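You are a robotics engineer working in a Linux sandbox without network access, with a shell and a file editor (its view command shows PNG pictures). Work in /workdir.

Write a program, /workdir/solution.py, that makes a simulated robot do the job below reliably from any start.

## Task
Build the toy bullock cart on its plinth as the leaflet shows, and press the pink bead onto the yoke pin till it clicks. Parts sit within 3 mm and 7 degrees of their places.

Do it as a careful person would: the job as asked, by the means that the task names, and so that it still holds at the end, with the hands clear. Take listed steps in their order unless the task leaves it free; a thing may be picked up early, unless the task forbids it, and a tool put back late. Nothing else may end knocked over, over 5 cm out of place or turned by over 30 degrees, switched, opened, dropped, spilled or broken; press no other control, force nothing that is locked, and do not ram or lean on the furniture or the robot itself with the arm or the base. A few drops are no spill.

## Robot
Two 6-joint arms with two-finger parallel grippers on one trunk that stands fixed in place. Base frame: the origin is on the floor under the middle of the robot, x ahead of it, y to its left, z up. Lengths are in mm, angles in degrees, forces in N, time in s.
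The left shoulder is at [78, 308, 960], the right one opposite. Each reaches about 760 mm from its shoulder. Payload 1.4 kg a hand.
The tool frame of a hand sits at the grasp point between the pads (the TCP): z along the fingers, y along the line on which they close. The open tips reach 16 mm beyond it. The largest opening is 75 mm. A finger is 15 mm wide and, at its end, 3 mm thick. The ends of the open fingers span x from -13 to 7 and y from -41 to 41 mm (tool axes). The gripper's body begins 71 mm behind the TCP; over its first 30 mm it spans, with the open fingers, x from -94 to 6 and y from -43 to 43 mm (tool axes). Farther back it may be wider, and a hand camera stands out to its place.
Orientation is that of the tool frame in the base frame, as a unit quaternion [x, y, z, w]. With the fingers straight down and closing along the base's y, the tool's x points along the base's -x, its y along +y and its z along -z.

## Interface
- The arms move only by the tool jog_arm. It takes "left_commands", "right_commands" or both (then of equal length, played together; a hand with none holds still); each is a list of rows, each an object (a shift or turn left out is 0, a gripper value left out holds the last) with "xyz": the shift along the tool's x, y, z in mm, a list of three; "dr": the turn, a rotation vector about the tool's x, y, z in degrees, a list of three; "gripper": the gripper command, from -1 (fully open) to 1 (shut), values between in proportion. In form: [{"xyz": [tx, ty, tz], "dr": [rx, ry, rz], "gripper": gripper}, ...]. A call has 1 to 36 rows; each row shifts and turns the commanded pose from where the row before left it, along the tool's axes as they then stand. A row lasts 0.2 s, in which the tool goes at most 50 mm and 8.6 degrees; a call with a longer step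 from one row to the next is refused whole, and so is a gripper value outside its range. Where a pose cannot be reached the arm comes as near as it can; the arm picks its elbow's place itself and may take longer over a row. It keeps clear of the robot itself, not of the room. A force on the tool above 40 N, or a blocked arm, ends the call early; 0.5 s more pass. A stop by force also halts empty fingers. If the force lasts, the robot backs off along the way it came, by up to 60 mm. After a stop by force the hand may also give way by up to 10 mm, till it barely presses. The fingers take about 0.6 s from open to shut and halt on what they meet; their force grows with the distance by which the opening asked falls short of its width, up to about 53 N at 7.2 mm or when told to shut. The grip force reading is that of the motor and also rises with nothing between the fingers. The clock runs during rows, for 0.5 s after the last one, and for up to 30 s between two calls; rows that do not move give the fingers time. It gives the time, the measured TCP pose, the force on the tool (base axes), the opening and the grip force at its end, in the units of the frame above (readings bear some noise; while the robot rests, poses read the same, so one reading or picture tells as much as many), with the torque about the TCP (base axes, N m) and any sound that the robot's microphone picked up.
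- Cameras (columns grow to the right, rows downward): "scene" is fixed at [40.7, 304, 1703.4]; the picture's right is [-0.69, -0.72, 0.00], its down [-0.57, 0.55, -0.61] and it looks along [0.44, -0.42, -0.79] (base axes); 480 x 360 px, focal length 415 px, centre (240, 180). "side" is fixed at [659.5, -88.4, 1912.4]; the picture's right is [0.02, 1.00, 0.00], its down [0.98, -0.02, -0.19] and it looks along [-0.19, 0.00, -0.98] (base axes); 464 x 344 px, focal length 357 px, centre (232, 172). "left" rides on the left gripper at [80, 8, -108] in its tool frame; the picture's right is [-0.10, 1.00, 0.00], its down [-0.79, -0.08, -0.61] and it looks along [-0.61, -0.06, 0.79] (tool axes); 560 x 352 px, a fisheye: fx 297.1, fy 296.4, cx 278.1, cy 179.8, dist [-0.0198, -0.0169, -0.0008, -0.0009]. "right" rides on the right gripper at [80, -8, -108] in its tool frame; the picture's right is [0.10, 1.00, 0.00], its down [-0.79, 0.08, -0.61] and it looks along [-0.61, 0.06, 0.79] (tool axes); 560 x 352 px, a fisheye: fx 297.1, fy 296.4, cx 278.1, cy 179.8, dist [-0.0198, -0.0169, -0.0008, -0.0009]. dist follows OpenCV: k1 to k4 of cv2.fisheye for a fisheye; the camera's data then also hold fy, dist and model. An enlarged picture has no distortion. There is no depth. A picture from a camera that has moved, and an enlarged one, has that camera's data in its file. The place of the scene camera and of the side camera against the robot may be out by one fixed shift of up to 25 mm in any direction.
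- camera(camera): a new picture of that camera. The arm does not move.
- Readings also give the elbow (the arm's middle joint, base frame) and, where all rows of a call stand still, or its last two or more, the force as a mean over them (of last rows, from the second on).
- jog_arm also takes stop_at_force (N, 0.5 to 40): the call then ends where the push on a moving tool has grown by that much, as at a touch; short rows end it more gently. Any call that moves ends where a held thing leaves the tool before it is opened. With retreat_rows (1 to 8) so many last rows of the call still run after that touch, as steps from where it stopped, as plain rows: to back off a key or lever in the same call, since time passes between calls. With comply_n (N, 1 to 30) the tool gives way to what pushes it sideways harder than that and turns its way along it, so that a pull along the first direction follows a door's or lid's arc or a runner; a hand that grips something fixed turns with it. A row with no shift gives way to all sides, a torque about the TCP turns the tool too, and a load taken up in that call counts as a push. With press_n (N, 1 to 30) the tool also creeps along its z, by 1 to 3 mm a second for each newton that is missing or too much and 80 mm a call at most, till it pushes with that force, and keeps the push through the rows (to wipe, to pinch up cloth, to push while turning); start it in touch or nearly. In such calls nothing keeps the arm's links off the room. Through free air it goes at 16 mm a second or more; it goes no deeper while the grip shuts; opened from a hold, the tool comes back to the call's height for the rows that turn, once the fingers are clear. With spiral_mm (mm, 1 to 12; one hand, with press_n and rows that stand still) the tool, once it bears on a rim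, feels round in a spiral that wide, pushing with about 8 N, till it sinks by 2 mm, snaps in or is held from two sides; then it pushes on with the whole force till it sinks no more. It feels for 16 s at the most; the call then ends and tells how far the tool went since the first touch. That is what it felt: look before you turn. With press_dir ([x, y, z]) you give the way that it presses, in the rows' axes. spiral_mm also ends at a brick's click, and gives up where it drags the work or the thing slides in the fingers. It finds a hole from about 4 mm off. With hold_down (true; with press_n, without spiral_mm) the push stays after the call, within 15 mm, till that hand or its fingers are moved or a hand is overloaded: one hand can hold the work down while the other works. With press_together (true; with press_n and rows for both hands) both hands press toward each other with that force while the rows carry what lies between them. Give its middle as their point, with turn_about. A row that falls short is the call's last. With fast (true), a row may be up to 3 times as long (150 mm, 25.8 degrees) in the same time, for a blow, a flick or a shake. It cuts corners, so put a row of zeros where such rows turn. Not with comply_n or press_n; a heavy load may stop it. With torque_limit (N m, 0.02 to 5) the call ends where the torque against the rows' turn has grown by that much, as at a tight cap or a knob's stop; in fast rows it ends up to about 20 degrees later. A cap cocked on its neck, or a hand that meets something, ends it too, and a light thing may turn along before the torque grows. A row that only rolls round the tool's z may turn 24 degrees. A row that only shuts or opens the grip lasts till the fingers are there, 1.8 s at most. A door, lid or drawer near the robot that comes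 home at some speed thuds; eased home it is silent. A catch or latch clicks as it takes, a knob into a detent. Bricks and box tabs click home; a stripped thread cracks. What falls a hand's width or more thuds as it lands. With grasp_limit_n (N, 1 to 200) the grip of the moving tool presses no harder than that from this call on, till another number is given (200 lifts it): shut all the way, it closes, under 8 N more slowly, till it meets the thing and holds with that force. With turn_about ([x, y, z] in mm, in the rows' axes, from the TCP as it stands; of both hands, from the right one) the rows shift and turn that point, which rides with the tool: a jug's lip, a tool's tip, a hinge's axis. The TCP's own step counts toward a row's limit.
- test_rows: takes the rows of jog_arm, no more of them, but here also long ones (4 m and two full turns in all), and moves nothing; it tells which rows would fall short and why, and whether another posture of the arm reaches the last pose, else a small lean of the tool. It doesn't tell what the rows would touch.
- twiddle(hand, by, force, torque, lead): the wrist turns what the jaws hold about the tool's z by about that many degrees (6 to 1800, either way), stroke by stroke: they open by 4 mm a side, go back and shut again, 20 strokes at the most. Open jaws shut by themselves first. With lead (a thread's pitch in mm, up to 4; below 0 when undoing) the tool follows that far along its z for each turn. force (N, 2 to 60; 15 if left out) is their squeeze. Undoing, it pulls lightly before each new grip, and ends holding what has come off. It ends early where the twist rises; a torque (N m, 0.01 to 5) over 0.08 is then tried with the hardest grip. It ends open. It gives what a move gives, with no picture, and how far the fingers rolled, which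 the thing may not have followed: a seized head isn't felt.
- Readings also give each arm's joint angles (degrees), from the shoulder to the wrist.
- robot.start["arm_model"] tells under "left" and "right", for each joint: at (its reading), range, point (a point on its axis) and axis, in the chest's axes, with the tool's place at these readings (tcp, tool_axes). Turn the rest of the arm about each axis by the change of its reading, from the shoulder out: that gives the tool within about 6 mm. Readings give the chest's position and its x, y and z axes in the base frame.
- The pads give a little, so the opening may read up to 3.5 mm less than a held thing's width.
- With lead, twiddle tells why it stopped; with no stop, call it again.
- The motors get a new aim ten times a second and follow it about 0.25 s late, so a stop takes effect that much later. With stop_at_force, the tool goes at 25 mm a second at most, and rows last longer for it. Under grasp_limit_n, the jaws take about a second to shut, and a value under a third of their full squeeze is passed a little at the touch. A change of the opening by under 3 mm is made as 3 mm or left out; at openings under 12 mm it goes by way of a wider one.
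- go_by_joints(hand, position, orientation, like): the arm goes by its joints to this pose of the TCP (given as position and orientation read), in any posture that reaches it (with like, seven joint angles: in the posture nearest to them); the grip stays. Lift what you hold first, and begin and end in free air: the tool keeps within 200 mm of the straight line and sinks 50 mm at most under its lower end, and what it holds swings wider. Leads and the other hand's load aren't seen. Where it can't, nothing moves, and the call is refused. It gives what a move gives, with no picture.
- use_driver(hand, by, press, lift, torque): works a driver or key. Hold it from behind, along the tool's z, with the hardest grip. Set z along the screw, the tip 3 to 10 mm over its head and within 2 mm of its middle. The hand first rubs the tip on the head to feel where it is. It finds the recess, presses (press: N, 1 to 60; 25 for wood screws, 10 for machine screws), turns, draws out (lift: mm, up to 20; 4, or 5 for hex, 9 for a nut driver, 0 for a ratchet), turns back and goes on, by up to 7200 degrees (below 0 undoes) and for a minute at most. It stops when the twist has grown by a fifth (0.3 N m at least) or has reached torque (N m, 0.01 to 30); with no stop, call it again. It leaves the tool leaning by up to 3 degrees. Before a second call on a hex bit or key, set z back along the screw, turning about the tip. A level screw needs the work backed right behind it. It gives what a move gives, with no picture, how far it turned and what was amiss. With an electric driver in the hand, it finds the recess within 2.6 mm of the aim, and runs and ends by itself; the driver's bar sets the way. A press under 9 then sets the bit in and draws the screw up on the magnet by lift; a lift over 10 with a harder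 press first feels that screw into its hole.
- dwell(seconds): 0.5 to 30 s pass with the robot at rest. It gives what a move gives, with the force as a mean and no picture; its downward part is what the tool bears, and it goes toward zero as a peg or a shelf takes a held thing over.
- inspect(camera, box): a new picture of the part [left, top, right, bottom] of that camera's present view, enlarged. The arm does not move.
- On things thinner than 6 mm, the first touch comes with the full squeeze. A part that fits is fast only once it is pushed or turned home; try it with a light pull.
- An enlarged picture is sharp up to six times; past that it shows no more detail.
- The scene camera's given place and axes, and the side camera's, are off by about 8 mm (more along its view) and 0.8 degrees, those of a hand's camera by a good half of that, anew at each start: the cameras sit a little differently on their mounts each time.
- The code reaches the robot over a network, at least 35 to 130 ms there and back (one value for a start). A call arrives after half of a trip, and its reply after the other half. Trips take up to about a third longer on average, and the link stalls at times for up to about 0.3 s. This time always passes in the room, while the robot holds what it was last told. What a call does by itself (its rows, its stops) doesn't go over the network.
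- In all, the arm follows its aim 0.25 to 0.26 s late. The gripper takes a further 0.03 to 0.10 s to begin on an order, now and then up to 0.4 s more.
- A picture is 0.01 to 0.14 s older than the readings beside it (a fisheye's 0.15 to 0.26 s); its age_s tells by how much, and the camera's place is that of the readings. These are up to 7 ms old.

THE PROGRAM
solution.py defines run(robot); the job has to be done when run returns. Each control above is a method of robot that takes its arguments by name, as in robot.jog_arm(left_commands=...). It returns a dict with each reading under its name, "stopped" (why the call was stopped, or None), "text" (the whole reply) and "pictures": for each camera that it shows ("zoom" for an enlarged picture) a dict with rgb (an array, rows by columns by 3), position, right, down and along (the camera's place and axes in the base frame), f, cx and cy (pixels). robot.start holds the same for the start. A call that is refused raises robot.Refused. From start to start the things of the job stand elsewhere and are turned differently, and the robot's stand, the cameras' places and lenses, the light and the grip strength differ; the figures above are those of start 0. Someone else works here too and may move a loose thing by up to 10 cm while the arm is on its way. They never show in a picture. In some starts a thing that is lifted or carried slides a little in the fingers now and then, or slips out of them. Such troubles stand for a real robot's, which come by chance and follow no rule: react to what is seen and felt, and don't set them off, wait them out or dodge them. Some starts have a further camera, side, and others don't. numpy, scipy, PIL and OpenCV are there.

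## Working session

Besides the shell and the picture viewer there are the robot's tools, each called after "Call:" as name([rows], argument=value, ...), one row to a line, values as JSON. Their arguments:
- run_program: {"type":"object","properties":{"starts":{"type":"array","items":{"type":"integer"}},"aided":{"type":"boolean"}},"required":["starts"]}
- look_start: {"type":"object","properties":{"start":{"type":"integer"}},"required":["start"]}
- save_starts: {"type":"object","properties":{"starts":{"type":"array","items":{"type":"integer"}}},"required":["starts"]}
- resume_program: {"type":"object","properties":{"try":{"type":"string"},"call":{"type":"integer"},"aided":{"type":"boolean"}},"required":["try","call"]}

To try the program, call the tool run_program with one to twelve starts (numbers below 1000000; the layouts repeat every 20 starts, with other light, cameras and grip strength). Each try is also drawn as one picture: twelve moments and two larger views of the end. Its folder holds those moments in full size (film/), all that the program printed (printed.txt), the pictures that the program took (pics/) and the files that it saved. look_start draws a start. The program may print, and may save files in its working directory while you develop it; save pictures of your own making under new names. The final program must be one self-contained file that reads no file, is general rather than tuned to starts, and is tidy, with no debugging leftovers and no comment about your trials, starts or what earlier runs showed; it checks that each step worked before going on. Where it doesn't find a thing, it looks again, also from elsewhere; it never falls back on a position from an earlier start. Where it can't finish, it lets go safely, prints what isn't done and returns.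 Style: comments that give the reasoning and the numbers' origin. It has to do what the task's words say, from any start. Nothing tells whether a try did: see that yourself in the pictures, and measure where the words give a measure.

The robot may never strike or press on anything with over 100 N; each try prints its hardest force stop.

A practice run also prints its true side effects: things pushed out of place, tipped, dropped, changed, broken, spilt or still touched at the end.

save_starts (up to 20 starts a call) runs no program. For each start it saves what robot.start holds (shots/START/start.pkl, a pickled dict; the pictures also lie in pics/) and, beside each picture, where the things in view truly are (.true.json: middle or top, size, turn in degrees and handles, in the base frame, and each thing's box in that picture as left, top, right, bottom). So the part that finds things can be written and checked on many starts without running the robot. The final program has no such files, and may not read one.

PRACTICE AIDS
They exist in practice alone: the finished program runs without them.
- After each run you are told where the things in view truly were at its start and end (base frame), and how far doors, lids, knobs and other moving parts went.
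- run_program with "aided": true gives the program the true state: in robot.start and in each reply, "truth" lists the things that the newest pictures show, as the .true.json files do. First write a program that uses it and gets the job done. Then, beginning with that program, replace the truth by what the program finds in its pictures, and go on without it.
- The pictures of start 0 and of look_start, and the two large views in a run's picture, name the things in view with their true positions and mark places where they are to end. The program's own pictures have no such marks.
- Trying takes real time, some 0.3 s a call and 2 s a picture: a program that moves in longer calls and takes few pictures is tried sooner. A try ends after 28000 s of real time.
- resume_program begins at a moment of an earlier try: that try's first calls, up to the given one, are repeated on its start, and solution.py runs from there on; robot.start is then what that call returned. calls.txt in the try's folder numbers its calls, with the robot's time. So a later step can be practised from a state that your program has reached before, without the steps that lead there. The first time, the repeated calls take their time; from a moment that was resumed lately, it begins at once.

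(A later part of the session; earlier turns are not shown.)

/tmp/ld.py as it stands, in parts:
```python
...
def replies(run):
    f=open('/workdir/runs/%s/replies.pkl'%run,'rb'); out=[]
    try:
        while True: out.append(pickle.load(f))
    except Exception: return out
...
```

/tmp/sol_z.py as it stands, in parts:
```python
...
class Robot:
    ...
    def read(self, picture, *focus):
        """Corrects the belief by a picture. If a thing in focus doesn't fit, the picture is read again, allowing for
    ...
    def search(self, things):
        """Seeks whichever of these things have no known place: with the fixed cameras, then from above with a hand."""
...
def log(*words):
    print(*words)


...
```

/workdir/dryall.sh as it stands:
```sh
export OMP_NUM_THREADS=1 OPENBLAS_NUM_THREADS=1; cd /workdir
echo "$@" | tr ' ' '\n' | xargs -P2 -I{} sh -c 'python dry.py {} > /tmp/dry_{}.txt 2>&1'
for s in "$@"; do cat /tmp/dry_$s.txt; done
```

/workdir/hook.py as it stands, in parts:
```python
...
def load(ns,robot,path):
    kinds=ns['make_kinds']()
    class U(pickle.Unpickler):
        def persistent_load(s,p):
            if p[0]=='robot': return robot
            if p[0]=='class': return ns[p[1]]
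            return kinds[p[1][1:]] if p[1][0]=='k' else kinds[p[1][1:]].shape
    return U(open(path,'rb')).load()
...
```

```bash
cd /workdir && cat src/f_arm.py; cat x4.py hook.py
```

```text
# ---------------------------------------------------------------- the arms
# Joints: heading, shoulder, elbow, wrist pitch, wrist yaw, roll. The lengths are those of the robot's arm model.

UPPER_ARM, FOREARM, WRIST, TOOL = (0, 0, 264), (-60, 0, 245), (0, 0, 74), (44, 0, 166.3)
JOINT_AXES, LINKS = (Z, Y, Y, Y, -X, Z), ((20, 0, 0), UPPER_ARM, FOREARM, WRIST, (0, 0, 0), TOOL)
# The stops, less a margin. With the elbow straighter than this the hand sways for seconds, unseen by the readings.
LOWEST, HIGHEST = np.array([-120, -60, 36, -85, -80, -115]) * DEG, np.array([120, 110, 165, 85, 80, 115]) * DEG
# Friction makes a joint stop this far short of its command after a sudden step, and after a steady move (measured).
BAND, LAG = np.array([[0.26, 1.2, 0.8, 0.7, 0.6, 0.5], [0.27, 1.2, 0.95, 1.1, 0.62, 0.55]]) * DEG
SCATTER = np.array([0.3, 0.25, 0.2, 0.18, 0.12, 0.1]) * DEG         # of a small turn; the first joint also has play
TICK = 0.1 * DEG        # joints are read in such steps
STIFFNESS = np.array([80, 80, 80, 10, 10, 10]) * 1000.0     # N mm a radian; from how joints lag under a known push
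HELD_UP = np.array([2.5, 4.5, 4.5, 4.5, 4, 4]) * DEG        # twice the most that a joint falls short in free air
OPEN = 75
GENTLY = 0.1        # of the full speed: 24 mm a second, at which a touch on the table stays far under 40 N


def link_poses(side, joints):
    """The frames at the shoulder, elbow, wrist pitch, wrist centre (twice) and TCP."""
    pose, poses = shift(60, 300 * side, 960), []
    for axis, link, angle in zip(JOINT_AXES, LINKS, np.moveaxis(joints, -1, 0)):
        pose = pose @ turn(axis, angle) @ shift(link)
        poses.append(pose)
    return poses


def joints_for(side, poses):
    """The joint angles that give these TCP poses, with the elbow up; NaN beyond the arm's reach."""
    x, y, z = np.moveaxis(poses[..., :3, :3], (-1, -2), (0, 1))
    wrist = TOOL[0] * -x + TOOL[2] * -z + np.moveaxis(poses[..., :3, 3] - (60, 300 * side, 960), -1, 0)
    heading = np.arctan2(wrist[1], wrist[0])
    cos, sin = np.cos(heading), np.sin(heading)
    pitch = np.arctan2(cos * z[0] + sin * z[1], z[2]) % (2 * np.pi)
    yaw = np.arcsin(np.clip(cos * z[1] - sin * z[0], -1, 1))
    roll = np.arctan2(cos * x[1] - sin * x[0], cos * y[1] - sin * y[0])
    out = np.hypot(wrist[0], wrist[1]) - LINKS[0][0] - WRIST[2] * np.sin(pitch)
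    up, upper, fore = wrist[2] - WRIST[2] * np.cos(pitch), UPPER_ARM[2], np.linalg.norm(FOREARM)
    bend = (out ** 2 + up ** 2 - upper ** 2 - fore ** 2) / (2 * upper * fore)
    bend = np.arccos(np.where(abs(bend) < 1, bend, np.nan))
    shoulder = np.arctan2(out, up) - np.arctan2(fore * np.sin(bend), upper + fore * np.cos(bend))
    elbow = bend - np.arctan2(FOREARM[0], FOREARM[2])
    return np.stack([heading, shoulder, elbow, pitch - shoulder - elbow, yaw, roll], -1)


def camera_pose(data):
    axes = np.c_[data['right'], data['down'], data['along']]
    return frame(Rotation.from_matrix(axes).as_matrix(), data['position'])


class Camera(Node):
    """A camera; its given place is off by a little that stays the same throughout."""

    def __init__(self, world, robot, name, hand=None):
        super().__init__(world, name)
        self.robot, self.hand, self.lens = robot, hand, robot.start['pictures'][name]
        self.mount = camera_pose(self.lens) if hand is None else inverse(hand.reading) @ camera_pose(self.lens)
        self.put(hand, self.mount, *((0.8, 16) if hand is None else (0.5, 3.5)))

    def box(self, points):
        """The corners of the part of the camera's view that holds these points, as far as they are in it."""
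        lens, size = self.lens, np.array(self.lens['rgb'].shape[1::-1])
        seen = carry(inverse(self.pose()), points)
        off_axis = np.minimum(angle_between(seen, Z), 80 * DEG)[:, None]
        pixels = (lens['cx'], lens['cy']) + lens['f'] * unit(seen[:, :2]) * (off_axis if 'dist' in lens else np.tan(off_axis))
        low, high = np.clip(pixels.min(0), 0, size), np.clip(pixels.max(0), 0, size)
        half = np.maximum((high - low) / 2, size / 12)          # it is sharp up to six times
        middle = np.clip((low + high) / 2, half, size - half)
        return np.array([middle - half, middle + half]).astype(int)

    def zoom(self, points):
        return Picture(self.robot.inspect(camera=self.name, box=self.box(points).ravel().tolist())['pictures']['zoom'], self)

    def preview(self, points):
        """The view that a hand's enlarged picture of these points would have."""
        lens, size = self.lens, np.full(2, self.lens['rgb'].shape[1])
        corners = np.array(list(itertools.product(*(self.box(points) - (lens['cx'], lens['cy'])).T))) / lens['f']
        corners = unit(corners) * np.tan(np.minimum(np.linalg.norm(corners, axis=1, keepdims=True), 1.1))
        focal = size[0] / np.ptp(corners, axis=0).max()
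        return View(self, focal, (size - focal * (corners.min(0) + corners.max(0))) / 2, size)


class Hand(Node):
    """An arm. Its node is the true tool frame: the reading, turned and shifted about the TCP (in base axes) by an
    error of which one part lasts and one part wanders as the arm moves."""

    LASTING, WANDERING = np.repeat([3.5 * DEG, 6], 3), np.repeat([1.1 * DEG, 3.5], 3)
    SETTLE = 2      # rows of rest after a move; before that the hand still swings and pictures lag

    def __init__(self, world, robot, name):
        super().__init__(world, name, size=12)
        self.robot, self.side, self.held = robot, 1 if name == 'left' else -1, None
        self.errors, self.reading = np.zeros(12), None
        self.shunned = []       # postures that the arm has failed to get to
        world.spread[self.slots, self.slots] = np.diag(np.r_[self.LASTING, self.WANDERING] ** 2)
        self.fingers = [Node(world, 'finger', finger_shape(side), 0) for side in (1, -1)]
        palm = Node(world, 'palm', palm_shape(), 0)
        self.limbs = [Node(world, 'limb', Shape([rod('unknown', -np.array(link), (0, 0, 0), 50)], 30, 30), 0) for link in LINKS[1:4]]
        for node in self.fingers + [palm]:
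            node.parent = self
        self.body = self.fingers + [palm] + self.limbs
        world.scenery += self.body
        world.hands.append(self)
        self.take_in(robot.start)
        self.camera = Camera(world, robot, name, self)
        self.band, self.lag = BAND.copy(), LAG.copy()
        self.lose_aim()

    def motion(self):
        motion = np.zeros((6, len(self.belief.spread)))
        motion[:, self.slots] = np.tile(adjoint(shift(self.local[:3, 3])), 2)
        return motion

    def correct(self, step):
        self.errors = self.errors + step
        self.local = self.true_pose(self.reading)

    def true_pose(self, reading, sign=1):
        """The true pose at a reading, or with sign -1 the reading at a true pose."""
        error = sign * (self.errors[:6] + self.errors[6:])
        return frame(turn(error[:3])[:3, :3] @ reading[..., :3, :3], reading[..., :3, 3] + error[3:])

    def joints_for(self, poses):
        return joints_for(self.side, self.true_pose(poses, -1))

    def strain(self, joints):
        """The cost of a posture: 0 well within the joints' ranges, rising toward their ends, infinite beyond."""
        room = np.minimum(joints - LOWEST, HIGHEST - joints) / DEG
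        cost = np.sum(np.clip(1 - room / (10, 10, 22, 12, 20, 14), 0, 1) ** 2, -1)
        for other in self.shunned:
            cost = cost + 1.5 * np.exp(-np.sum((joints - other) ** 2, -1) / (30 * DEG) ** 2)
        return np.where(np.all(room > 0, -1), 4 * cost, np.inf)

    def wander(self, travel):
        """The wandering error is renewed over some 200 mm of travel."""
        keep, slots, spread = np.exp(-travel / 200), slice(self.slots.start + 6, self.slots.stop), self.belief.spread
        spread[slots] *= keep
        spread[:, slots] *= keep
        spread[slots, slots] += np.diag(self.WANDERING ** 2 * (1 - keep ** 2))
        self.errors = self.errors * np.repeat([1, keep], 6)

    def stand(self, joints, width):
        """Sets the arm's frames to a posture, a real or an imagined one."""
        poses = link_poses(self.side, joints)
        if self.reading is not None:
            step = inverse(self.reading) @ poses[-1]
            self.wander(np.linalg.norm(step[:3, 3]) + 200 * np.linalg.norm(rotvec(step)))
        self.joints, self.width, self.reading, self.local = joints, width, poses[-1], self.true_pose(poses[-1])
        for finger, side in zip(self.fingers, (1, -1)):
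            finger.local = shift(0, side * width / 2, 0)
        for limb, pose in zip(self.limbs, poses[1:]):
            limb.local = pose

    def take_in(self, reply):
        """Takes the pose from the joints' readings; the reading of the pose itself has more noise."""
        heading, shoulder, _, elbow, pitch, yaw, roll = np.array(reply[self.name + '_joint angles']) * DEG
        self.stand(np.array([-self.side * heading, shoulder, elbow, pitch, self.side * (yaw - 90 * DEG), -self.side * roll]),
                   reply[self.name + '_grip_width'])

    def lose_aim(self):
        """The aim is the posture to which the motors pull. It can't be read, only reckoned from the rows sent (which
        add up to aim + bias) and from where the joints stop. Once the robot has set it by itself, that starts anew."""
        self.aim, self.bias, self.aim_known = self.joints.copy(), np.zeros(6), np.zeros(6, bool)

    def rows(self, aims, paces):
        """Rows that take the aim through these postures, straight in the joints and at such shares of the full speed."""
        joints, self.aim = [self.aim + self.bias], aims[-1]
        for aim, pace in zip(np.add(aims, self.bias), np.broadcast_to(paces, len(aims))):
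            for count in itertools.count(1):
                poses = link_poses(self.side, np.linspace(joints[-1], aim, count + 1))[-1]
                moves = inverse(poses[:-1]) @ poses[1:]
                size = max(np.linalg.norm(moves[:, :3, 3], axis=1).max() / 48, np.linalg.norm(rotvec(moves), axis=1).max() / (8.4 * DEG))
                if size < pace:
                    break
            joints += list(np.linspace(joints[-1], aim, count + 1)[1:])
        poses = link_poses(self.side, np.array(joints))[-1]
        moves = inverse(poses[:-1]) @ poses[1:]
        return [{'xyz': xyz, 'dr': dr} for xyz, dr in zip(moves[:, :3, 3].tolist(), (rotvec(moves) / DEG).tolist())]

    def send(self, rows):
        """Plays rows."""
        for first in range(0, len(rows), 36):
            try:
                reply = self.robot.jog_arm(**{self.name + '_commands': rows[first:first + 36]})
            except self.robot.Refused as refusal:
                self.lose_aim()
                raise Trouble(f'a move was refused: {refusal}')
            if self.held is not None and any(sound in str(reply.get('heard')) for sound in ('snap', 'click')):
                self.held.must_click = False
            stopped = reply['stopped'] or next((key for key in reply if 'out of reach' in key), None)
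            if stopped and self.held is not None:
                reply = self.robot.dwell(seconds=0.6)       # if the part is gone, the fingers show it by then
            for hand in self.belief.hands:      # an arm at rest creeps, too
                hand.take_in(reply)
            if stopped:
                self.lose_aim()
            for hand in self.belief.hands:
                hand.check_hold()
            if stopped:
                raise Trouble(f'a move of the {self.name} arm ended early: {stopped}')

    def check_hold(self):
        """Fingers that lose a part shut all the way."""
        if self.held is not None and self.width < 0.5:
            part, self.held = self.held, None
            part.hand_over(None)
            part.local, part.checked = self.belief.settle(part.shape, part.local), False
            raise Trouble(f'the {part.name} slipped out of the {self.name} hand')

    def relax(self, *rows):
        """Takes the aim back to the joints, so that the arm no longer pushes; then plays these rows."""
        self.send(self.rows([self.joints], 1) + list(rows))

    def go(self, path, pace=1.0, opening=None, free=True):
        """Goes through these postures. Each joint's aim leads by what friction takes in its direction, and by nothing
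        where it is to stand; at a slow pace that lead is taken up first, so that the joints start together.
        A free move is one that should touch nothing."""
        aims, last, far = [self.aim], self.joints, np.sum(abs(np.diff([self.joints, *path], axis=0))) > 15 * DEG
        paces = []
        for joints, speed in zip(path, np.broadcast_to(pace, len(path))):
            change = joints - last
            ways = np.sign(change) * (abs(change) > TICK)
            if speed < 1 and np.any(abs(last + 0.9 * ways * self.band - aims[-1]) > 0.6 * self.band):
                aims.append(last + 0.9 * ways * self.band)
                paces.append(max(speed, 0.4))
            aims.append(joints + ways * self.lag)
            paces.append(speed)
            last = joints
        rows = self.rows(aims[1:], paces) + [{} for _ in range(self.SETTLE if far else 1)]
        if opening is not None:
            rows[0]['gripper'] = 1 - 2 * opening / OPEN
        self.send(rows)
        if free and (self.held is None or not self.held.large):       # under the plinth's weight the arm sags
            if self.aim_known.all() and np.any(abs(last - self.joints) > HELD_UP):
                log('      held up', ((last - self.joints) / DEG).round(1))
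                self.relax()
                self.lose_aim()
                raise Trouble(f'something holds the {self.name} arm up')
            known = self.aim_known
            self.learn_friction(self.lag, LAG, ways * (abs(change) > 3 * TICK), last - self.joints, 0.25)
            # A bias that outlasts long moves is a fault in the sum of the rows.
            self.bias = self.bias * np.where(known, 0.7 if far else 1, 0.1)

    def learn_friction(self, band, usual, ways, miss, gain):
        """A joint that falls short has its aim elsewhere than reckoned, or a wider band. The bias is bounded,
        since it may just as well be a touch that holds the joint back."""
        most = np.where(self.aim_known, 2, 6) * DEG
        bias = np.clip(self.bias + abs(ways) * np.where(self.aim_known, gain, 0.8) * miss, -most, most)
        band[:] = np.clip(band + 0.3 * gain * self.aim_known * ways * miss, 0.7 * usual, 1.4 * usual)
        self.aim, self.bias, self.aim_known = self.aim + self.bias - bias, bias, self.aim_known | (ways != 0)

    def nudge(self, change):
        """Turns some joints a little while friction holds the rest. From rest a joint jumps by half a degree at least,
        so smaller turns are made by a pulse of one row: the drive passes on 0.6 of that, and the joint makes 0.7 of
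        what lies beyond its band. Returns False if the joints act as though the hand had met something."""
        start, ways, small = self.joints, np.sign(change), abs(change) < 0.65 * DEG
        change = np.where(small, change, change - 0.15 * DEG * ways)        # going too far would cost more
        lead = np.where(small, (change / 0.7 + ways * self.band) / 0.6, change + ways * self.band)
        aims = [start + lead, start + ~small * lead, start + ~small * change]
        if np.any(abs(self.aim - start) > 0.5 * self.band):
            aims.insert(0, start)
        self.send(self.rows(aims, 1))
        miss = start + change - self.joints + 0.5 * TICK * ways * (self.joints == start)
        if np.any(self.aim_known & (abs(miss) > 1.3 * DEG + 0.15 * abs(change))):
            log('      nudge blocked', (miss / DEG).round(1))
            self.relax()
            return False
        self.learn_friction(self.band, BAND, ways, miss / np.where(small, 0.7, 1), np.where(small, 0.45, 0.25))
        return True

    def line(self, start, end):
        """Postures along the straight line between two true poses."""
        count = int(np.linalg.norm(end[:3, 3] - start[:3, 3]) / 30) + 1
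        shares = np.arange(1, count + 1) / count
        path = self.joints_for(shift(np.outer(shares, end[:3, 3] - start[:3, 3])) @ start @ turn(rotvec(inverse(start) @ end), shares))
        # Planning keeps a margin that may be used up here.
        if not np.all((path > LOWEST - np.array([3, 3, 10, 3, 6, 3]) * DEG) & (path < HIGHEST + 3 * DEG)):
            raise Trouble(f'the {self.name} arm does not reach')
        return list(path)

    def slide(self, *poses, pace=0.6, **options):
        """Goes to true poses in straight lines, all at one pace or each at its own."""
        lines = list(map(self.line, (self.pose(), *poses), poses))
        self.go(sum(lines, []), np.repeat(np.broadcast_to(pace, len(poses)), [len(line) for line in lines]), **options)

    def withdraw(self, move, pace=0.4):
        """Gets away from a touch by that shift or, where the arm can't do so, by rising from the shoulder."""
        try:
            path = self.line(self.pose(), shift(move) @ self.pose())
        except Trouble:
            path = [self.joints - np.eye(6)[1] * np.linalg.norm(move) / 450]
        self.go(path, pace, free=False)

    def rates(self, points):
        """How points that ride on the tool move as each joint turns (joints, points, 3)."""
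        places = carry(self.true_pose(link_poses(self.side, self.joints + 1e-4 * np.eye(7, 6))[-1]), points)
        return (places[:6] - places[6]) / 1e-4

    def leader(self, points, way):
        """The joint that moves these points most nearly along that line, and by how much for each radian."""
        rates = self.rates(points).mean(1)
        joint = np.argmax(abs(unit(rates[:5]) @ way))
        return joint, rates[joint] @ way

    def fewest_turns(self, points, miss, tolerance, way=None):
        """The change of joints that makes up for the miss of these points best, counting the scatter and the tilt that
        each joint brings. If a way is given, the joint that leads along it is free, and only the miss across it counts."""
        rates, free = self.rates(points), [] if way is None else [self.leader(points, way)[0]]
        if way is not None:     # it matters less that the points arrive together
            rates, miss = (v - 0.6 * ((v - v.mean(-2, keepdims=True)) @ way)[..., None] * way for v in (rates, miss))
        options = []
        for count in range(4):
            for joints in itertools.combinations([joint for joint in range(6) if joint not in free], count):
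                joints, change = list(joints), np.zeros(6)
                change[joints + free] = np.linalg.lstsq(rates[joints + free].reshape(-1, miss.size).T, miss.ravel(), 1e-6)[0]
                left = np.linalg.norm(miss - np.tensordot(change, rates, 1), axis=1).max()
                if count == 0 and left < tolerance:
                    return change, True
                tilt = np.linalg.norm([change[0], change[1:4].sum(), change[4], 0.4 * change[5]]) / DEG
                scatter = ((SCATTER ** 2 + (0.15 * change) ** 2) * dot(rates, rates).mean(1) + 0.02) @ (abs(change) > TICK / 2)
                options.append((left ** 2 + 0.15 * (scatter + tilt ** 2), left, change))
        _, left, change = min(options[1:], key=lambda option: option[0])
        return (change, False) if left < options[0][1] - 0.25 else (options[0][2], True)

    def trim(self, points, targets, way=None, gap=0, tolerance=1.8):
        """Brings points that ride on the tool to their targets, step by step and with as few joints as will do,
        while friction holds the others. With a way (outward), they stop about that gap short of the targets, where
        one joint alone can take them on: its path is then free of scatter. Returns how far they were moved (infinite
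        after a touch)."""
        start, misses = carry(self.pose(), points), [np.inf] * 2
        for _ in range(6):
            miss = targets - carry(self.pose(), points)
            misses.append(np.linalg.norm(miss, axis=1).max())
            if way is None and misses[-1] > max(3, 0.7 * misses[-3]):       # two steps have brought it no nearer
                return np.inf
            change, done = self.fewest_turns(points, miss, tolerance, way)
            if way is not None:
                joint, rate = self.leader(points, way)
                change[joint] += gap / rate
                change[joint] *= not -gap < change[joint] * rate < 0.55 * gap
                done = done and change[joint] == 0
            log('      trim', (targets - carry(self.pose(), points)).round(1).tolist(), (change / DEG).round(2), done)
            if done:
                break
            if not self.nudge(change * (abs(change) > 0.3 * TICK)):
                return np.inf
        return np.linalg.norm(carry(self.pose(), points) - start, axis=1).max()

    def led_on(self, points, way, distance):
        """The posture in which the leading joint alone has moved these points that far along the way."""
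        joint, rate = self.leader(points, way)
        return self.joints + np.eye(6)[joint] * distance / rate

    def stab(self, points, targets, way, depth):
        """Takes the points on by the leading joint alone till they are 3 mm past the targets, then straight on."""
        entered = self.led_on(points, way, np.mean((targets - carry(self.pose(), points)) @ way) - 3)
        pose = self.true_pose(link_poses(self.side, entered)[-1])
        end = shift(np.mean(targets - carry(pose, points), 0) - depth * way) @ pose
        self.go([entered] + self.line(pose, end), GENTLY, free=False)

    def bear(self, point, loads):
        """Bears on what the hand touches with each load in turn: a force (N) at that point of the tool and a torque
        (N mm) about it, in base axes. The wrist is so soft that an aim which merely lay beyond the touch would bend it;
        instead each joint's aim leads by its share of the load."""
        tools = self.true_pose(link_poses(self.side, self.joints + 1e-4 * np.eye(7, 6))[-1]) @ shift(point)
        rates = np.c_[tools[:6, :3, 3] - tools[6, :3, 3], rotvec(tools[:6] @ inverse(tools[6]))] / 1e-4
        leads = np.asarray(loads) @ rates.T / STIFFNESS
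        leads += self.band * np.clip(3 * leads / self.band, -1, 1)
        self.send(self.rows(list(self.joints + leads), 0.35) + [{}])

    def grip(self, opening):
        self.relax({'gripper': 1 - 2 * opening / OPEN}, {})


def experiment(job):
    import os, json, sys
    start = os.getcwd().split('start')[-1]
    plan = json.load(open('/workdir/plan.json'))
    plan = plan.get(start, plan.get('all', {}))
    if 'only' in plan:
        if not job.plinth_ready:
            try:
                job.place_plinth()
            except Trouble as trouble:
                log('TROUBLE', trouble); job.free_hands(False); job.place_plinth()
        steps = {name: stations for name, stations in leaflet_steps(job.world)}
        old = dict(job.steps)
        job.steps = [(name, old.get(name, steps[name])[:count]) for name, count in plan['only']]
    job.PATIENCE = plan.get('patience', 4)
    while True:
        try:
            job.build()
            return job.stand_clear()
        except Trouble:
            name = job.next_step()[0]
            log('TROUBLE', 'giving up on', name)
            if name in ('plinth', 'bed', 'check') or not plan.get('skip'):
                raise
            job.steps = [step for step in job.steps if step[0] != name]
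            job.free_hands(True)


def run(robot):
    import sys; sys.path.insert(0,'/workdir'); import hook
    hook.main(globals(),robot)
"""dev hook: appended to the built solution; records replies, draws pictures, logs"""
import sys,os,time,pickle,numpy as np,cv2
sys.path.insert(0,'/workdir')
import dev
LOG=[]
class Rec:
    def __init__(s,robot): s.robot=robot; s.start=robot.start; s.Refused=robot.Refused; s.n=0; s.t=0; s.t0=time.time(); s.limit=json.load(open('/workdir/plan.json')).get('limit',9000); s.f=open('replies.pkl','wb'); pickle.dump(('start',{},robot.start),s.f)
    def __getattr__(s,name):
        def call(**k):
            if time.time()-s.t0>s.limit: raise TimeoutError
            r=getattr(s.robot,name)(**k); s.n+=1; s.t=r.get('t',s.t); pickle.dump((name,k,r),s.f); s.f.flush(); s.last=r; return r
        return call
class Replay:
    class Refused(Exception): pass
    def __init__(s,run,upto=10**9): s.f=open('/workdir/runs/%s/replies.pkl'%run,'rb'); s.start=pickle.load(s.f)[2]; s.n=0; s.t=0; s.upto=upto
    def __getattr__(s,name):
        def call(**k):
            if s.n>=s.upto: raise EOFError
            n,k0,r=pickle.load(s.f); s.n+=1; s.t=r.get('t',s.t); s.last=r
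            if n!=name: raise EOFError('diverged at %d: %s vs %s'%(s.n,n,name))
            return r
        return call
def install(ns,robot,draw='o'):
    t0=time.time(); np.set_printoptions(suppress=True,linewidth=200,legacy='1.25')
    LOG[:]=[open('log.txt','w')]
    def log(*w):
        print('[%d %.0f/%.0f]'%(robot.n,robot.t,time.time()-t0),*w,flush=True,file=LOG[0])
        if w and w[0]=='TROUBLE': print(robot.n,*w[1:])
    ns['log']=log
    if draw: os.makedirs(draw,exist_ok=True)
    look=ns['Robot'].read
    def look2(self,picture,*focus):
        p=look(self,picture,*focus); camera=p.camera
        if draw:
            p.raw=robot.last['pictures']['zoom']['rgb']
            im=dev.overlay(self.world,p,scale=1.5,flip=camera.hand is not None,edges=getattr(p,'edges',[]))
            cv2.imwrite('%s/%04d.jpg'%(draw,robot.n),im[...,::-1],[1,88])
        log('    look',camera.name,'j%d'%p.jolt,' '.join('%s %.2f'%(t.name.split()[-1][:5],v) for t,v in p.support.items() if t in focus or v<.45 and t.name!='finger'))
        return p
    ns['Robot'].read=look2
    find=ns['World'].find
    def find2(self,thing,odds,allowed,*a):
        del ns['DEBUG'][:]; r=find(self,thing,odds,allowed,*a); b=sorted(ns['DEBUG'],key=lambda d:-d[3])[:2]
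        log('    find',thing.name,r,(thing.middle().round(),thing.pose()[:3,2].round(2)) if r else '',['%.0f %.2f %.0f'%d[1:4] for d in b]); return r
    ns['World'].find=find2
    return log


import io,types,traceback,json,glob
def dump(ns,job,path):
    class P(pickle.Pickler):
        def persistent_id(s,o):
            if isinstance(o,(Rec,Replay)): return ('robot',)
            if isinstance(o,type) and ns.get(o.__name__) is o and o.__module__==ns['Job'].__module__: return ('class',o.__name__)
            for k,v in named.items():
                if o is v: return ('obj',k)
        def reducer_override(s,o):
            if type(o).__module__==ns['Job'].__module__ and ns.get(type(o).__name__) is type(o):
                return (blank,(type(o),),o.__dict__)
            return NotImplemented
    w=job.world; named={}
    for k,v in w.kinds.items(): named['k'+k]=v; named['s'+k]=v.shape
    ids={id(v):k for k,v in named.items()}
    def pid(s,o):
        if isinstance(o,(Rec,Replay)): return ('robot',)
        if isinstance(o,type) and ns.get(o.__name__) is o and o.__module__==ns['Job'].__module__: return ('class',o.__name__)
        if id(o) in ids: return ('obj',ids[id(o)])
    P.persistent_id=pid
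    P(open(path,'wb')).dump(job)
def blank(c): return object.__new__(c)
def load(ns,robot,path):
    kinds=ns['make_kinds']()
    class U(pickle.Unpickler):
        def persistent_load(s,p):
            if p[0]=='robot': return robot
            if p[0]=='class': return ns[p[1]]
            return kinds[p[1][1:]] if p[1][0]=='k' else kinds[p[1][1:]].shape
    return U(open(path,'rb')).load()
def main(ns,robot,draw='o'):
    robot=Rec(robot); log=install(ns,robot,draw); os.makedirs('ck',exist_ok=True); job=None
    t=robot.start.get('t',0)
    if t>0:   # resumed: take the checkpoint with this robot time
        for f in sorted(glob.glob('/workdir/runs/*/ck/*.json'),reverse=True):
            c=json.load(open(f))
            if c['start']==os.getcwd().split('start')[-1] and abs(c['t']-t)<0.06:
                job=load(ns,robot,f[:-5]+'.pkl'); robot.n=c['n']; robot.t=t; log('resumed',f); break
        else: print('no checkpoint for t',t); return
    def checkpoint(job):
        dump(ns,job,'ck/%04d.pkl'%robot.n); json.dump(dict(t=robot.t,n=robot.n,start=os.getcwd().split('start')[-1]),open('ck/%04d.json'%robot.n,'w')); log('CHECKPOINT',robot.n,len(job.fitted))
    ns['checkpoint']=checkpoint
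    job=job or ns['Job'](robot)
    try: ns.get('experiment',ns['Job'].build)(job); end='DONE'
    except Exception as e: traceback.print_exc(file=LOG[0]); end='FAILED %r'%e
    log(end); print(end,'fitted',len(job.fitted),'calls',robot.n,'t %.0f'%robot.t)
```

```bash
cd /workdir && (bash dryall.sh 0 4 6 10 12 16 19 15 18 17 8 9 > /tmp/dryall.txt 2>&1 &) ; cat src/b_parts.py
```

```text
# ---------------------------------------------------------------- what things look like
# Sizes in mm, measured in enlarged pictures of the parts.

# Usual colour (RGB), and how much brightness and hue vary with the light (as logarithms).
PAINTS = {
    'unknown': (90, 90, 90, 1.2, 0.6),
    'table': (82, 102, 119, 0.4, 0.1),
    'tray': (157, 119, 79, 0.3, 0.09),
    'maroon': (84, 42, 34, 0.35, 0.15),
    'black': (30, 22, 20, 0.5, 0.17),
    'hole': (50, 26, 13, 0.5, 0.4),
    'peg': (165, 128, 86, 0.35, 0.11),
    'orange': (215, 113, 44, 0.25, 0.2),
    'red': (130, 42, 28, 0.35, 0.28),
    'yellow': (160, 118, 33, 0.35, 0.27),
    'green': (50, 92, 49, 0.35, 0.2),
    'blue': (49, 69, 119, 0.35, 0.2),
    'pink': (176, 68, 107, 0.35, 0.2),
    'white': (186, 175, 159, 0.3, 0.08),
    'paper': (180, 170, 159, 0.3, 0.08),
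    'brass': (100, 80, 42, 0.5, 0.22),
    'skin': (145, 85, 50, 0.3, 0.15),
    'grey': (66, 63, 62, 0.6, 0.08),
}
PAINT_NUMBER = {name: number for number, name in enumerate(PAINTS)}

TABLE_TOP = 740
TRAY_HEIGHT = 16
PLINTH_HALF = np.array([138, 64])
SLAB, POST_TOP = ~15.50, ~66.00          # heights of the plinth's top and of its posts
POCKET_X, POCKET_Y, POCKET_FLOOR = ~62.00, ~38.00, ~9.50
BED_X = ~-71.60                        # where the middle of the bed lies on the plinth
PEG_X = ~51.40                         # the plinth's pegs, from the middle of the bed
DECK, DECK_HALF = ~8.98, np.array([60, 30])       # thickness of the bed, and half its length and width
STAKE_X, STAKE_Y, RIDER_X = ~43.98, ~22.50, ~22.01
AXLE_Z, PIN_Y = ~-7.65, ~59.42            # the axle's height, and the cross holes in it
HUB, BOLSTER = ~9.90, ~30.08             # half the length of a hub, and of the block that it rests against
YOKE_X, POLE_TOP, SEAT_TOP = ~165.10, ~8.35, ~14.24
STAKE_TOP = ~39.83
BACK = ~47.55                          # height of the axis of a bullock's body


def peg(length, radius=2.5):
    """The profile of a peg with a pointed end, up to the shoulder at height 0."""
    return [(0, -length, 'peg'), (~1.38, -length, 'peg'), (radius, ~1.46 - length, 'peg'), (radius, 0, 'peg')]


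def plinth_shape():
    (long, wide), half_x, half_y = PLINTH_HALF, ~35.50, ~13.50
    back, front = POCKET_X - half_x, POCKET_X + half_x
    solids = [box('maroon', (-long, back), (-wide, wide), (0, SLAB)), box('maroon', (front, long), (-wide, wide), (0, SLAB)),
              box('maroon', (back, front), (-wide, wide), (0, POCKET_FLOOR))]
    for ys in ((-wide, -POCKET_Y - half_y), (half_y - POCKET_Y, POCKET_Y - half_y), (POCKET_Y + half_y, wide)):
        solids.append(box('maroon', (back, front), ys, (POCKET_FLOOR, SLAB)))
    for side, zs in itertools.product((1, -1), ((~0.08, ~1.70), (~10.88, ~12.29))):       # lines of the painted band
        solids.append(box('peg', (-135, 135), (side * wide, side * (wide + 0.05)), zs))
    for x in (BED_X - PEG_X, BED_X + PEG_X):
        solids.append(Lathe('black', [(~9.19, SLAB), (~7.63, ~21.39), (~5.84, ~39.26), (~7.64, ~58.57), (~7.95, POST_TOP),
                                      (2.6, POST_TOP), (2.6, ~73.13, 'peg'), (1.5, 74.7, 'peg'), (0, 74.7, 'peg')], shift(x, 0, 0)))
    solids.append(Lathe('black', [(~6.29, SLAB), (~4.41, ~22.24), (~2.87, ~38.53), (~4.60, ~58.88), (~5.61, POST_TOP), (0, POST_TOP)],
                        shift(BED_X + YOKE_X, 0, 0)))
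    return Shape(solids, 1.5, 3)


def bed_shape():
    (long, wide), pole, block, seat, stub, pin = DECK_HALF, ~5.12, ~7.51, ~3.01, ~4.87, ~2.46
    solids = [box('orange', (-long, long), (-wide, wide), (0, DECK)),
              box('orange', (long, 234 - long), (-pole, pole), (0, POLE_TOP)),
              box('maroon', (-block, block), (-BOLSTER, BOLSTER), (~-15.82, 0)),
              box('peg', (YOKE_X - seat, YOKE_X + seat), (-seat, seat), (POLE_TOP, SEAT_TOP)),
              Lathe('peg', [(pin, SEAT_TOP), (pin, ~23.26), (1.6, 25), (0, 25)], shift(YOKE_X, 0, 0))]
    for side in (1, -1):
        solids += [Lathe('peg', [(stub, BOLSTER), (stub, ~68.39), (3, 71), (0, 71)], along(side * Y, (0, 0, AXLE_Z))),
                   mouth((0, side * PIN_Y, AXLE_Z + stub - 0.1), ~2.08)]
        solids += [mouth((x, y, DECK), ~2.91) for x, y in ((side * PEG_X, 0), (side * RIDER_X, 0), (0, side * STAKE_Y),
                                                        (STAKE_X, side * STAKE_Y), (-STAKE_X, side * STAKE_Y))]
    return Shape(solids)


def wheel_shape():
    inner, side, tyre, outer, bore, nose, belly = ~33.83, ~3.97, ~2.99, ~41.34, ~6.40, ~8.27, ~10.69
    shoulder, lip = ~2.41, ~40.26
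    solids = [Lathe('red', [(inner, -side), (lip, -side), (outer, -tyre), (outer, tyre, 'black'), (lip, side), (inner, side),
                            (inner, -side)]),
              Lathe('green', [(bore, -HUB), (nose, -HUB), (belly, -shoulder), (belly, shoulder), (nose, HUB), (bore, HUB),
                              (bore, -HUB)])]
    for angle in np.arange(8) * 45 * DEG:
        way = np.array([np.cos(angle), np.sin(angle), 0])
        solids.append(rod('yellow', 10 * way, inner * way, ~2.17))
    return Shape(solids, 1.5)


def linchpin_shape():
    pin, length, top = ~1.88, ~10.96, ~18.18
    return Shape([Lathe('brass', [(0, -length), (~0.42, -length), (pin, ~-9.94), (pin, 0), (~4.73, 0), (~5.62, ~1.41), (~5.93, ~13.45),
                                  (~3.97, top), (0, top)])], 0.6, 1.5)


def stake_shape(paint):
    return Shape([Lathe(paint, peg(9) + [
        (~5.78, 0), (~5.82, ~3.99), (~4.70, ~7.69, 'black'), (~5.61, ~11.70), (~5.86, ~26.07), (~4.90, ~31.95), (~5.48, ~35.53, 'black'),
        (~5.53, ~35.59), (~6.02, STAKE_TOP), (~2.39, STAKE_TOP), (~2.59, ~48.97, 'peg'), (~0.62, 52, 'peg'), (0, 52, 'peg')])], 0.8, 2)


def churn_shape():
    return Shape([Lathe('blue', peg(9) + [
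        (~7.89, 0), (~12.12, ~5.63), (~13.70, ~13.89), (~13.38, ~16.99, 'white'), (~12.13, ~21.99), (~5.98, ~30.43), (~6.81, ~35.01),
        (~9.11, ~39.53), (~9.47, ~45.95), (0, 47)])])


def driver_shape():
    top = ~64.45
    return Shape([Lathe('white', peg(9) + [
        (~10.92, 0), (~11.96, ~5.98), (~10.42, ~20.04), (~10.28, ~23.86, 'pink'), (~10.98, ~34.04), (~4.96, ~40.92), (~7.18, ~43.78, 'skin'),
        (~7.97, ~53.33, 'skin'), (~8.98, ~53.08, 'pink'), (~12.15, ~57.24, 'pink'), (~9.76, top, 'pink'), (0, top, 'pink')])])


def bead_shape():
    top = ~19.07
    return Shape([Lathe('pink', [(0, 0), (~2.69, 0, 'hole'), (~6.39, 0), (~7.58, ~3.48), (~7.47, ~13.99), (~6.07, ~15.77), (~3.43, top),
                                 (0, top)])], 0.6, 1.5)


def rail_shape():
    return Shape([box('green', (-56, 56), (-6, 6), (0, 8))] + [mouth((x, 0, 8), ~2.75) for x in (-STAKE_X, 0, STAKE_X)])


def yoke_shape():
    long, wide, high, hole = ~57.81, ~5.70, ~6.67, ~3.33
    return Shape([box('blue', (-long, long), (-wide, wide), (0, high)), box('hole', (-hole, hole), (-hole, hole), (high, high + 0.04))])


def bullock_shape():
    long, wide, base = ~34.40, ~13.03, ~6.64
    solids = [box('green', (-long, long), (-wide, wide), (0, base)),
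              Lathe('white', [(0, ~-37.72), (~7.62, ~-36.77), (~12.35, ~-31.29), (~13.70, ~-17.76), (~14.11, ~-15.85, 'yellow'),
                              (~14.15, ~2.20, 'red'), (~13.64, ~4.06, 'yellow'), (~13.68, ~17.03), (~12.15, ~24.72), (0, ~37.16)],
                    along(X, (0, 0, BACK))),
              ball('white', (~13.16, 0, ~62.35), ~7.78),
              rod('white', (~20.85, 0, ~49.59), (~45.58, 0, ~54.70), ~7.92, ~7.30),
              Lathe('white', [(0, ~-1.93), (~3.97, 0), (~8.46, ~7.07), (~5.07, ~23.40), (~4.36, ~27.40, 'black'), (0, 24, 'black')],
                    along((1, 0, ~-0.62), (~44.94, 0, ~60.72))),
              rod('black', (~-39.39, 0, ~49.51), (~-39.58, 0, ~25.95), 1.3)]
    for side in (1, -1):
        horn = [(~48.12, side * ~4.40, ~62.57), (~48.11, side * ~10.83, ~68.79), (~48.07, side * ~11.20, ~77.50), (~49.17, side * ~6.34, 85)]
        solids += [rod('orange', horn[i], horn[i + 1], 2.6 - 0.6 * i, 2 - 0.6 * i) for i in range(3)]
        solids += [Lathe('white', [(~3.75, base), (~3.55, ~10.47, 'black'), (~2.95, ~19.56), (~5.59, 42)], shift(x, side * ~6.98, 0))
                   for x in (~19.90, ~-24.00)]
    return Shape(solids, 1.3)


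# The trays: origin in the middle of the top; x runs from the near edge to the far one.
LEFT_HOLES = [(~-110.05, ~65.11), (~-110.04, ~0.04)]
RIGHT_HOLES = [(~-85.12, ~-49.90), (~-85.26, ~-108.16)]
BED_AT = (65, 60, 20)
WHEELS_AT = [(-50, 65.5, 29.2), (-50, -59.5, 29.2)]
STAKES_AT = [(x, y, 0) for x in (-105.5, -55.5) for y in (105, 55, 5)]       # the first and the last are yellow
RAILS_AT = [(-0.5, 63, 8), (44.5, 63, 8)]
YOKE_AT = (89.5, 63.5, 8)
TRAY_HALF = np.array([140, 135])


def tray_shape(holes, radius, battens):
    return Shape([box('tray', *np.outer(TRAY_HALF, (-1, 1)), (-TRAY_HEIGHT, 0))] + [mouth((x, y, 0), radius) for x, y in holes]
                 + [box('tray', xs, (y - 3, y + 3), (0, height)) for xs, y, height in battens], 2, 4)


def left_tray_shape():
    return tray_shape(LEFT_HOLES, ~2.48, [((~29.78, ~100.30), y, BED_AT[2]) for y in (~26.59, ~97.05)])


def right_tray_shape():
    return tray_shape(RIGHT_HOLES, ~3.26, [((~-18.69, ~108.78), y, YOKE_AT[2]) for y in (~40.96, ~85.80)])


# A finger in tool axes, with its pad at y = 0. Each level is z, then the spans in x and in y.
FINGER = np.array([(-71, -85, 7, 3, 23), (-56.2, -69.3, 8.5, 3.2, 22.5), (-12.8, -31.8, 8, 0.85, 5.9), (14.6, -7.2, 7, 0, 2.4),
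                   (16, -3.4, 4.7, 0, 1.8)])


def finger_spans(z):
    return [np.interp(z, FINGER[:, 0], span) for span in FINGER.T[1:]]


def finger_shape(side):
    rings = [[(x, side * y, level[0]) for x in level[1:3] for y in level[3:]] for level in FINGER]
    return Shape([Block('grey', low + high) for low, high in zip(rings, rings[1:])], 1, 3)


def palm_shape():
    """The gripper's body, with the camera on its stalk and the motor that rolls it."""
    return Shape([box('grey', (-94, 6), (-50, 50), (-90, -71)), rod('grey', (-44, 0, -90), (-44, 0, -200), 29),
                  box('grey', (-20, 76), (-9, 9), (-124, -114))], 8, 8)


def leaflet_shape():
    """A board that leans back on a stand. The origin is the middle of its lower edge."""
    wide, back, high = ~210.00, ~143.00, ~270.00
    return Shape([Block('paper', [(x + thick, y, z) for x, z in ((0, 0), (back, high)) for thick in (0, 3) for y in (-wide, wide)]),
                  box('paper', (3, ~190.00), (-wide, wide), (0, 3))], 4, 8)
```

```bash
cd /workdir && head -30 runs/032_start59/calls.txt | cut -c1-200; tail -3 runs/032_start59/log.txt; python - <<'EOF'
import pickle,collections,numpy as np
f=open('/workdir/runs/032_start59/replies.pkl','rb'); rs=[]
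try:
    while True:
        n,k,r=pickle.load(f); rs.append((n,k,r.get('t'),list(r.get('pictures',{}))))
except EOFError: pass
c=collections.Counter(); T=collections.Counter(); rows=0; last=0; gap=0
for n,k,t,p in rs[1:]:
    c[n,tuple(p)]+=1
    if n=='jog_arm':
        m=len(list(k.values())[0]); rows+=m
    if t is not None: T[n]+=t-last; last=t
print(c,T,rows,rows*.2)
EOF
```

```text
1 4.1 s jog_arm
2 7.7 s jog_arm
3 7.8 s inspect
4 7.8 s inspect
5 7.9 s inspect
6 7.9 s inspect
7 23.1 s jog_arm
8 23.2 s inspect
9 25.9 s jog_arm
10 26.0 s inspect
11 29.0 s jog_arm
12 29.0 s inspect
13 33.1 s jog_arm
14 33.1 s inspect
15 37.8 s jog_arm
16 37.8 s inspect
17 43.5 s jog_arm
18 43.5 s inspect
19 46.4 s jog_arm
20 46.5 s inspect
21 49.7 s jog_arm
22 49.8 s inspect
23 81.2 s jog_arm
24 81.3 s inspect
25 83.8 s jog_arm
26 83.8 s inspect
27 85.4 s jog_arm
28 86.1 s jog_arm
29 86.2 s inspect
30 87.8 s jog_arm
[1148 1956/3795]     look right j0 bed 0.73 wheel 0.63 wheel 0.73 stake 0.70 stake 0.79 stake 0.75 stake 0.77 stake 0.67 stake 0.74 rail 0.80 rail 0.82 yoke 0.71 plint 0.70 bullo 0.72 drive 0.80 churn 0.70 linch 0.76 bead 0.81 bullo 0.70
[1150 1962/3803]     look left j0 plint 0.81 bullo 0.29 drive 0.04 linch 0.69
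[1152 1972/3813] DONE
Counter({('jog_arm', ()): 767, ('inspect', ('zoom',)): 384, ('dwell', ()): 1}) Counter({'jog_arm': 1971.1, 'dwell': 1.1999999999999886}) 5251 1050.2
```

```bash
cd /workdir && python - <<'EOF'
import re,collections
for run in ('032_start59','031_start53','031_start33'):
    try: L=open(f'runs/{run}/log.txt').read().split('\n')
    except Exception as e: print(e); continue
    cnt=collections.Counter(); out=[]
    for l in L:
        if 'CHECKPOINT' in l:
            bad={k:v for k,v in cnt.items() if v>1}
            if bad: out.append((l.split()[0][1:],bad))
        m=re.search(r'look \w+ j\d (.*)',l)
        if m:
            d={}
            for n,v in re.findall(r'(\w+) (\d\.\d+)',m.group(1)): d[n]=min(d.get(n,1),float(v))
            for k in set(d)|set(cnt): cnt[k]=cnt[k]+1 if d.get(k,1)<.33 else 0
    print(run,out)
EOF
ls runs | tail -8; sleep 400; cat /tmp/dry_{0,4,6,10}.txt
```

```text
032_start59 []
031_start53 []
[Errno 2] No such file or directory: 'runs/031_start33/log.txt'
fake_start1
fake_start13
fake_start20
fake_start3
fake_start4
fake_start6
fake_start7
fake_start9
== 0 moves 25 total 124 fails [] 103 s
   plinth to [415. -95. 740.] [  0.   0. -85.] cost 135 stay 404 of 74 | linchpin*: R10(42)>via[493 -458 0.0](48 e110) | plinth: R1(30)>(29 e115) | bullock: R9(18)>via[583 -127 1.0](54 e89) R0(16)>(18 e99) | bullock: R3(41)>(41 e118) | bed: L5(30)>(30 e97) | wheel: L0(3)>(4 e68) | wheel: L1(6)>(35 e85) | linchpin: R15(48)>(42 e65) | linchpin: L2(4)>(7 e89) | driver: R12(14)>via[524 -426 0.0](10 e69) R4(48)>(42 e89) | churn: R14(7)>via[509 -444 -0.1](11 e71) R5(44)>(54 e94) | yellow: R1(6)>(7 e80) | yellow: R1(18)>(17 e79) | red: R0(6)>(6 e72) | red: R0(6)>(5 e73) | red: R0(18)>(20 e73) | red: R1(18)>(19 e97) | rail: R3(6)>(6 e75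) | rail: R10(13)>(14 e61) | yoke: R15(23)>(23 e96) | bead: s8 L20(13)>via[480 300 0.0](11 e91) L8(36)>(54 e88) PRESS lean 6 e93 max 34 N
== 4 moves 27 total 169 fails [] 111 s
   plinth to [435. -37. 740.] [  0.   0. -75.] cost 152 stay 368 of 70 | linchpin*: L5(0)>via[488 463 0.0](1 e79) | plinth: L2(42)>(40 e98) | bullock: R21(38)>via[553 -407 1.0](56 e48) R0(18)>(18 e68) | bullock: R28(37)>via[570 -366 0.0](33 e78) R13(48)>via[553 -407 1.0](43 e76) R0(18)>(20 e97) | bed: L5(30)>(31 e105) | wheel: L0(3)>(1 e74) | wheel: L0(6)>(22 e84) | linchpin: L10(36)>(53 e71) | linchpin: L32(0)>via[480 304 0.0](1 e90) L21(36)>via[435 329 1.0](57 e121) L3(6)>(7 e96) | driver: R24(39)>via[416 -554 0.0](34 e78) R5(36)>(53 e90) | churn: R0(17)>(18 e64) | yellow: R1(6)>(7 e71) | yellow: R1(18)>(16 e55) | red: R0(18)>(17 e67) | red: R0(18)>(19 e72) | red: R1(18)>(20 e90) | red: R1(30)>(28 e72) | rail: R5(18)>(18 e68) | rail: R10(13)>(14 e61) | yoke: R15(23)>(23 e82) | bead: L7(31)>(43 e69) PRESS lean 6 e73 max 34 N
== 6 moves 27 total 132 fails [] 111 s
   plinth to [402. -80. 740.] [  0.   0. -90.] cost 172 stay 303 of 61 | plinth: R0(6)>(8 e90) | bullock: R2(16)>(16 e77) | bullock: s9 R20(43)>via[447 -454 0.0](38 e127) R22(12)>via[534 -449 0.0](13 e85) R13(48)>via[503 -447 1.0](40 e81) R0(6)>(5 e111) | bed: L5(18)>(16 e92) | wheel: L0(3)>(5 e77) | wheel: L1(18)>(34 e85) | linchpin: L4(8)>(6 e92) | linchpin: L24(12)>via[480 266 0.0](11 e90) L11(36)>(53 e75) | driver: R12(1)>via[514 -426 0.0](0 e66) R4(48)>(42 e98) | churn: R14(6)>via[489 -424 -0.1](7 e80) R5(44)>(55 e82) | yellow: R1(6)>(8 e86) | yellow: R1(18)>(18 e80) | red: R0(6)>(7 e77) | red: R0(6)>(8 e73) | red: R0(18)>(16 e62) | red: R1(18)>(20 e102) | rail: R4(6)>(5 e70) | rail: R10(13)>(13 e73) | yoke: R15(23)>(22 e97) | bead: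 L19(0)>via[480 290 0.0](1 e89) L9(36)>(51 e92) PRESS lean 6 e98 max 34 N
== 10 moves 23 total 79 fails [] 71 s
   plinth to [431.  58. 740.] [ 0.  0. -5.] cost 92 stay 291 of 73 | plinth: L0(18)>(16 e95) | bullock: R24(12)>via[446 -473 0.0](12 e63) R15(48)>via[447 -423 1.0](41 e88) R1(23)>(23 e71) | bullock: R2(42)>(42 e58) | bed: L2(6)>(7 e86) | wheel: L0(3)>(3 e99) | wheel: L0(3)>(4 e86) | linchpin: L1(7)>(6 e70) | linchpin: L2(16)>(18 e120) | driver: R3(52)>(43 e81) | churn: R0(4)>(7 e75) | yellow: R1(30)>(31 e103) | yellow: R2(18)>(19 e67) | red: R0(6)>(8 e69) | red: R0(6)>(7 e86) | red: R0(6)>(8 e71) | red: R2(18)>(17 e52) | rail: R5(18)>(17 e78) | rail: R5(18)>(18 e62) | yoke: R13(22)>(21 e55) | bead: L18(1)>via[480 310 0.0](2 e90) L7(36)>(52 e66) PRESS lean 18 e54 max 21 N
```

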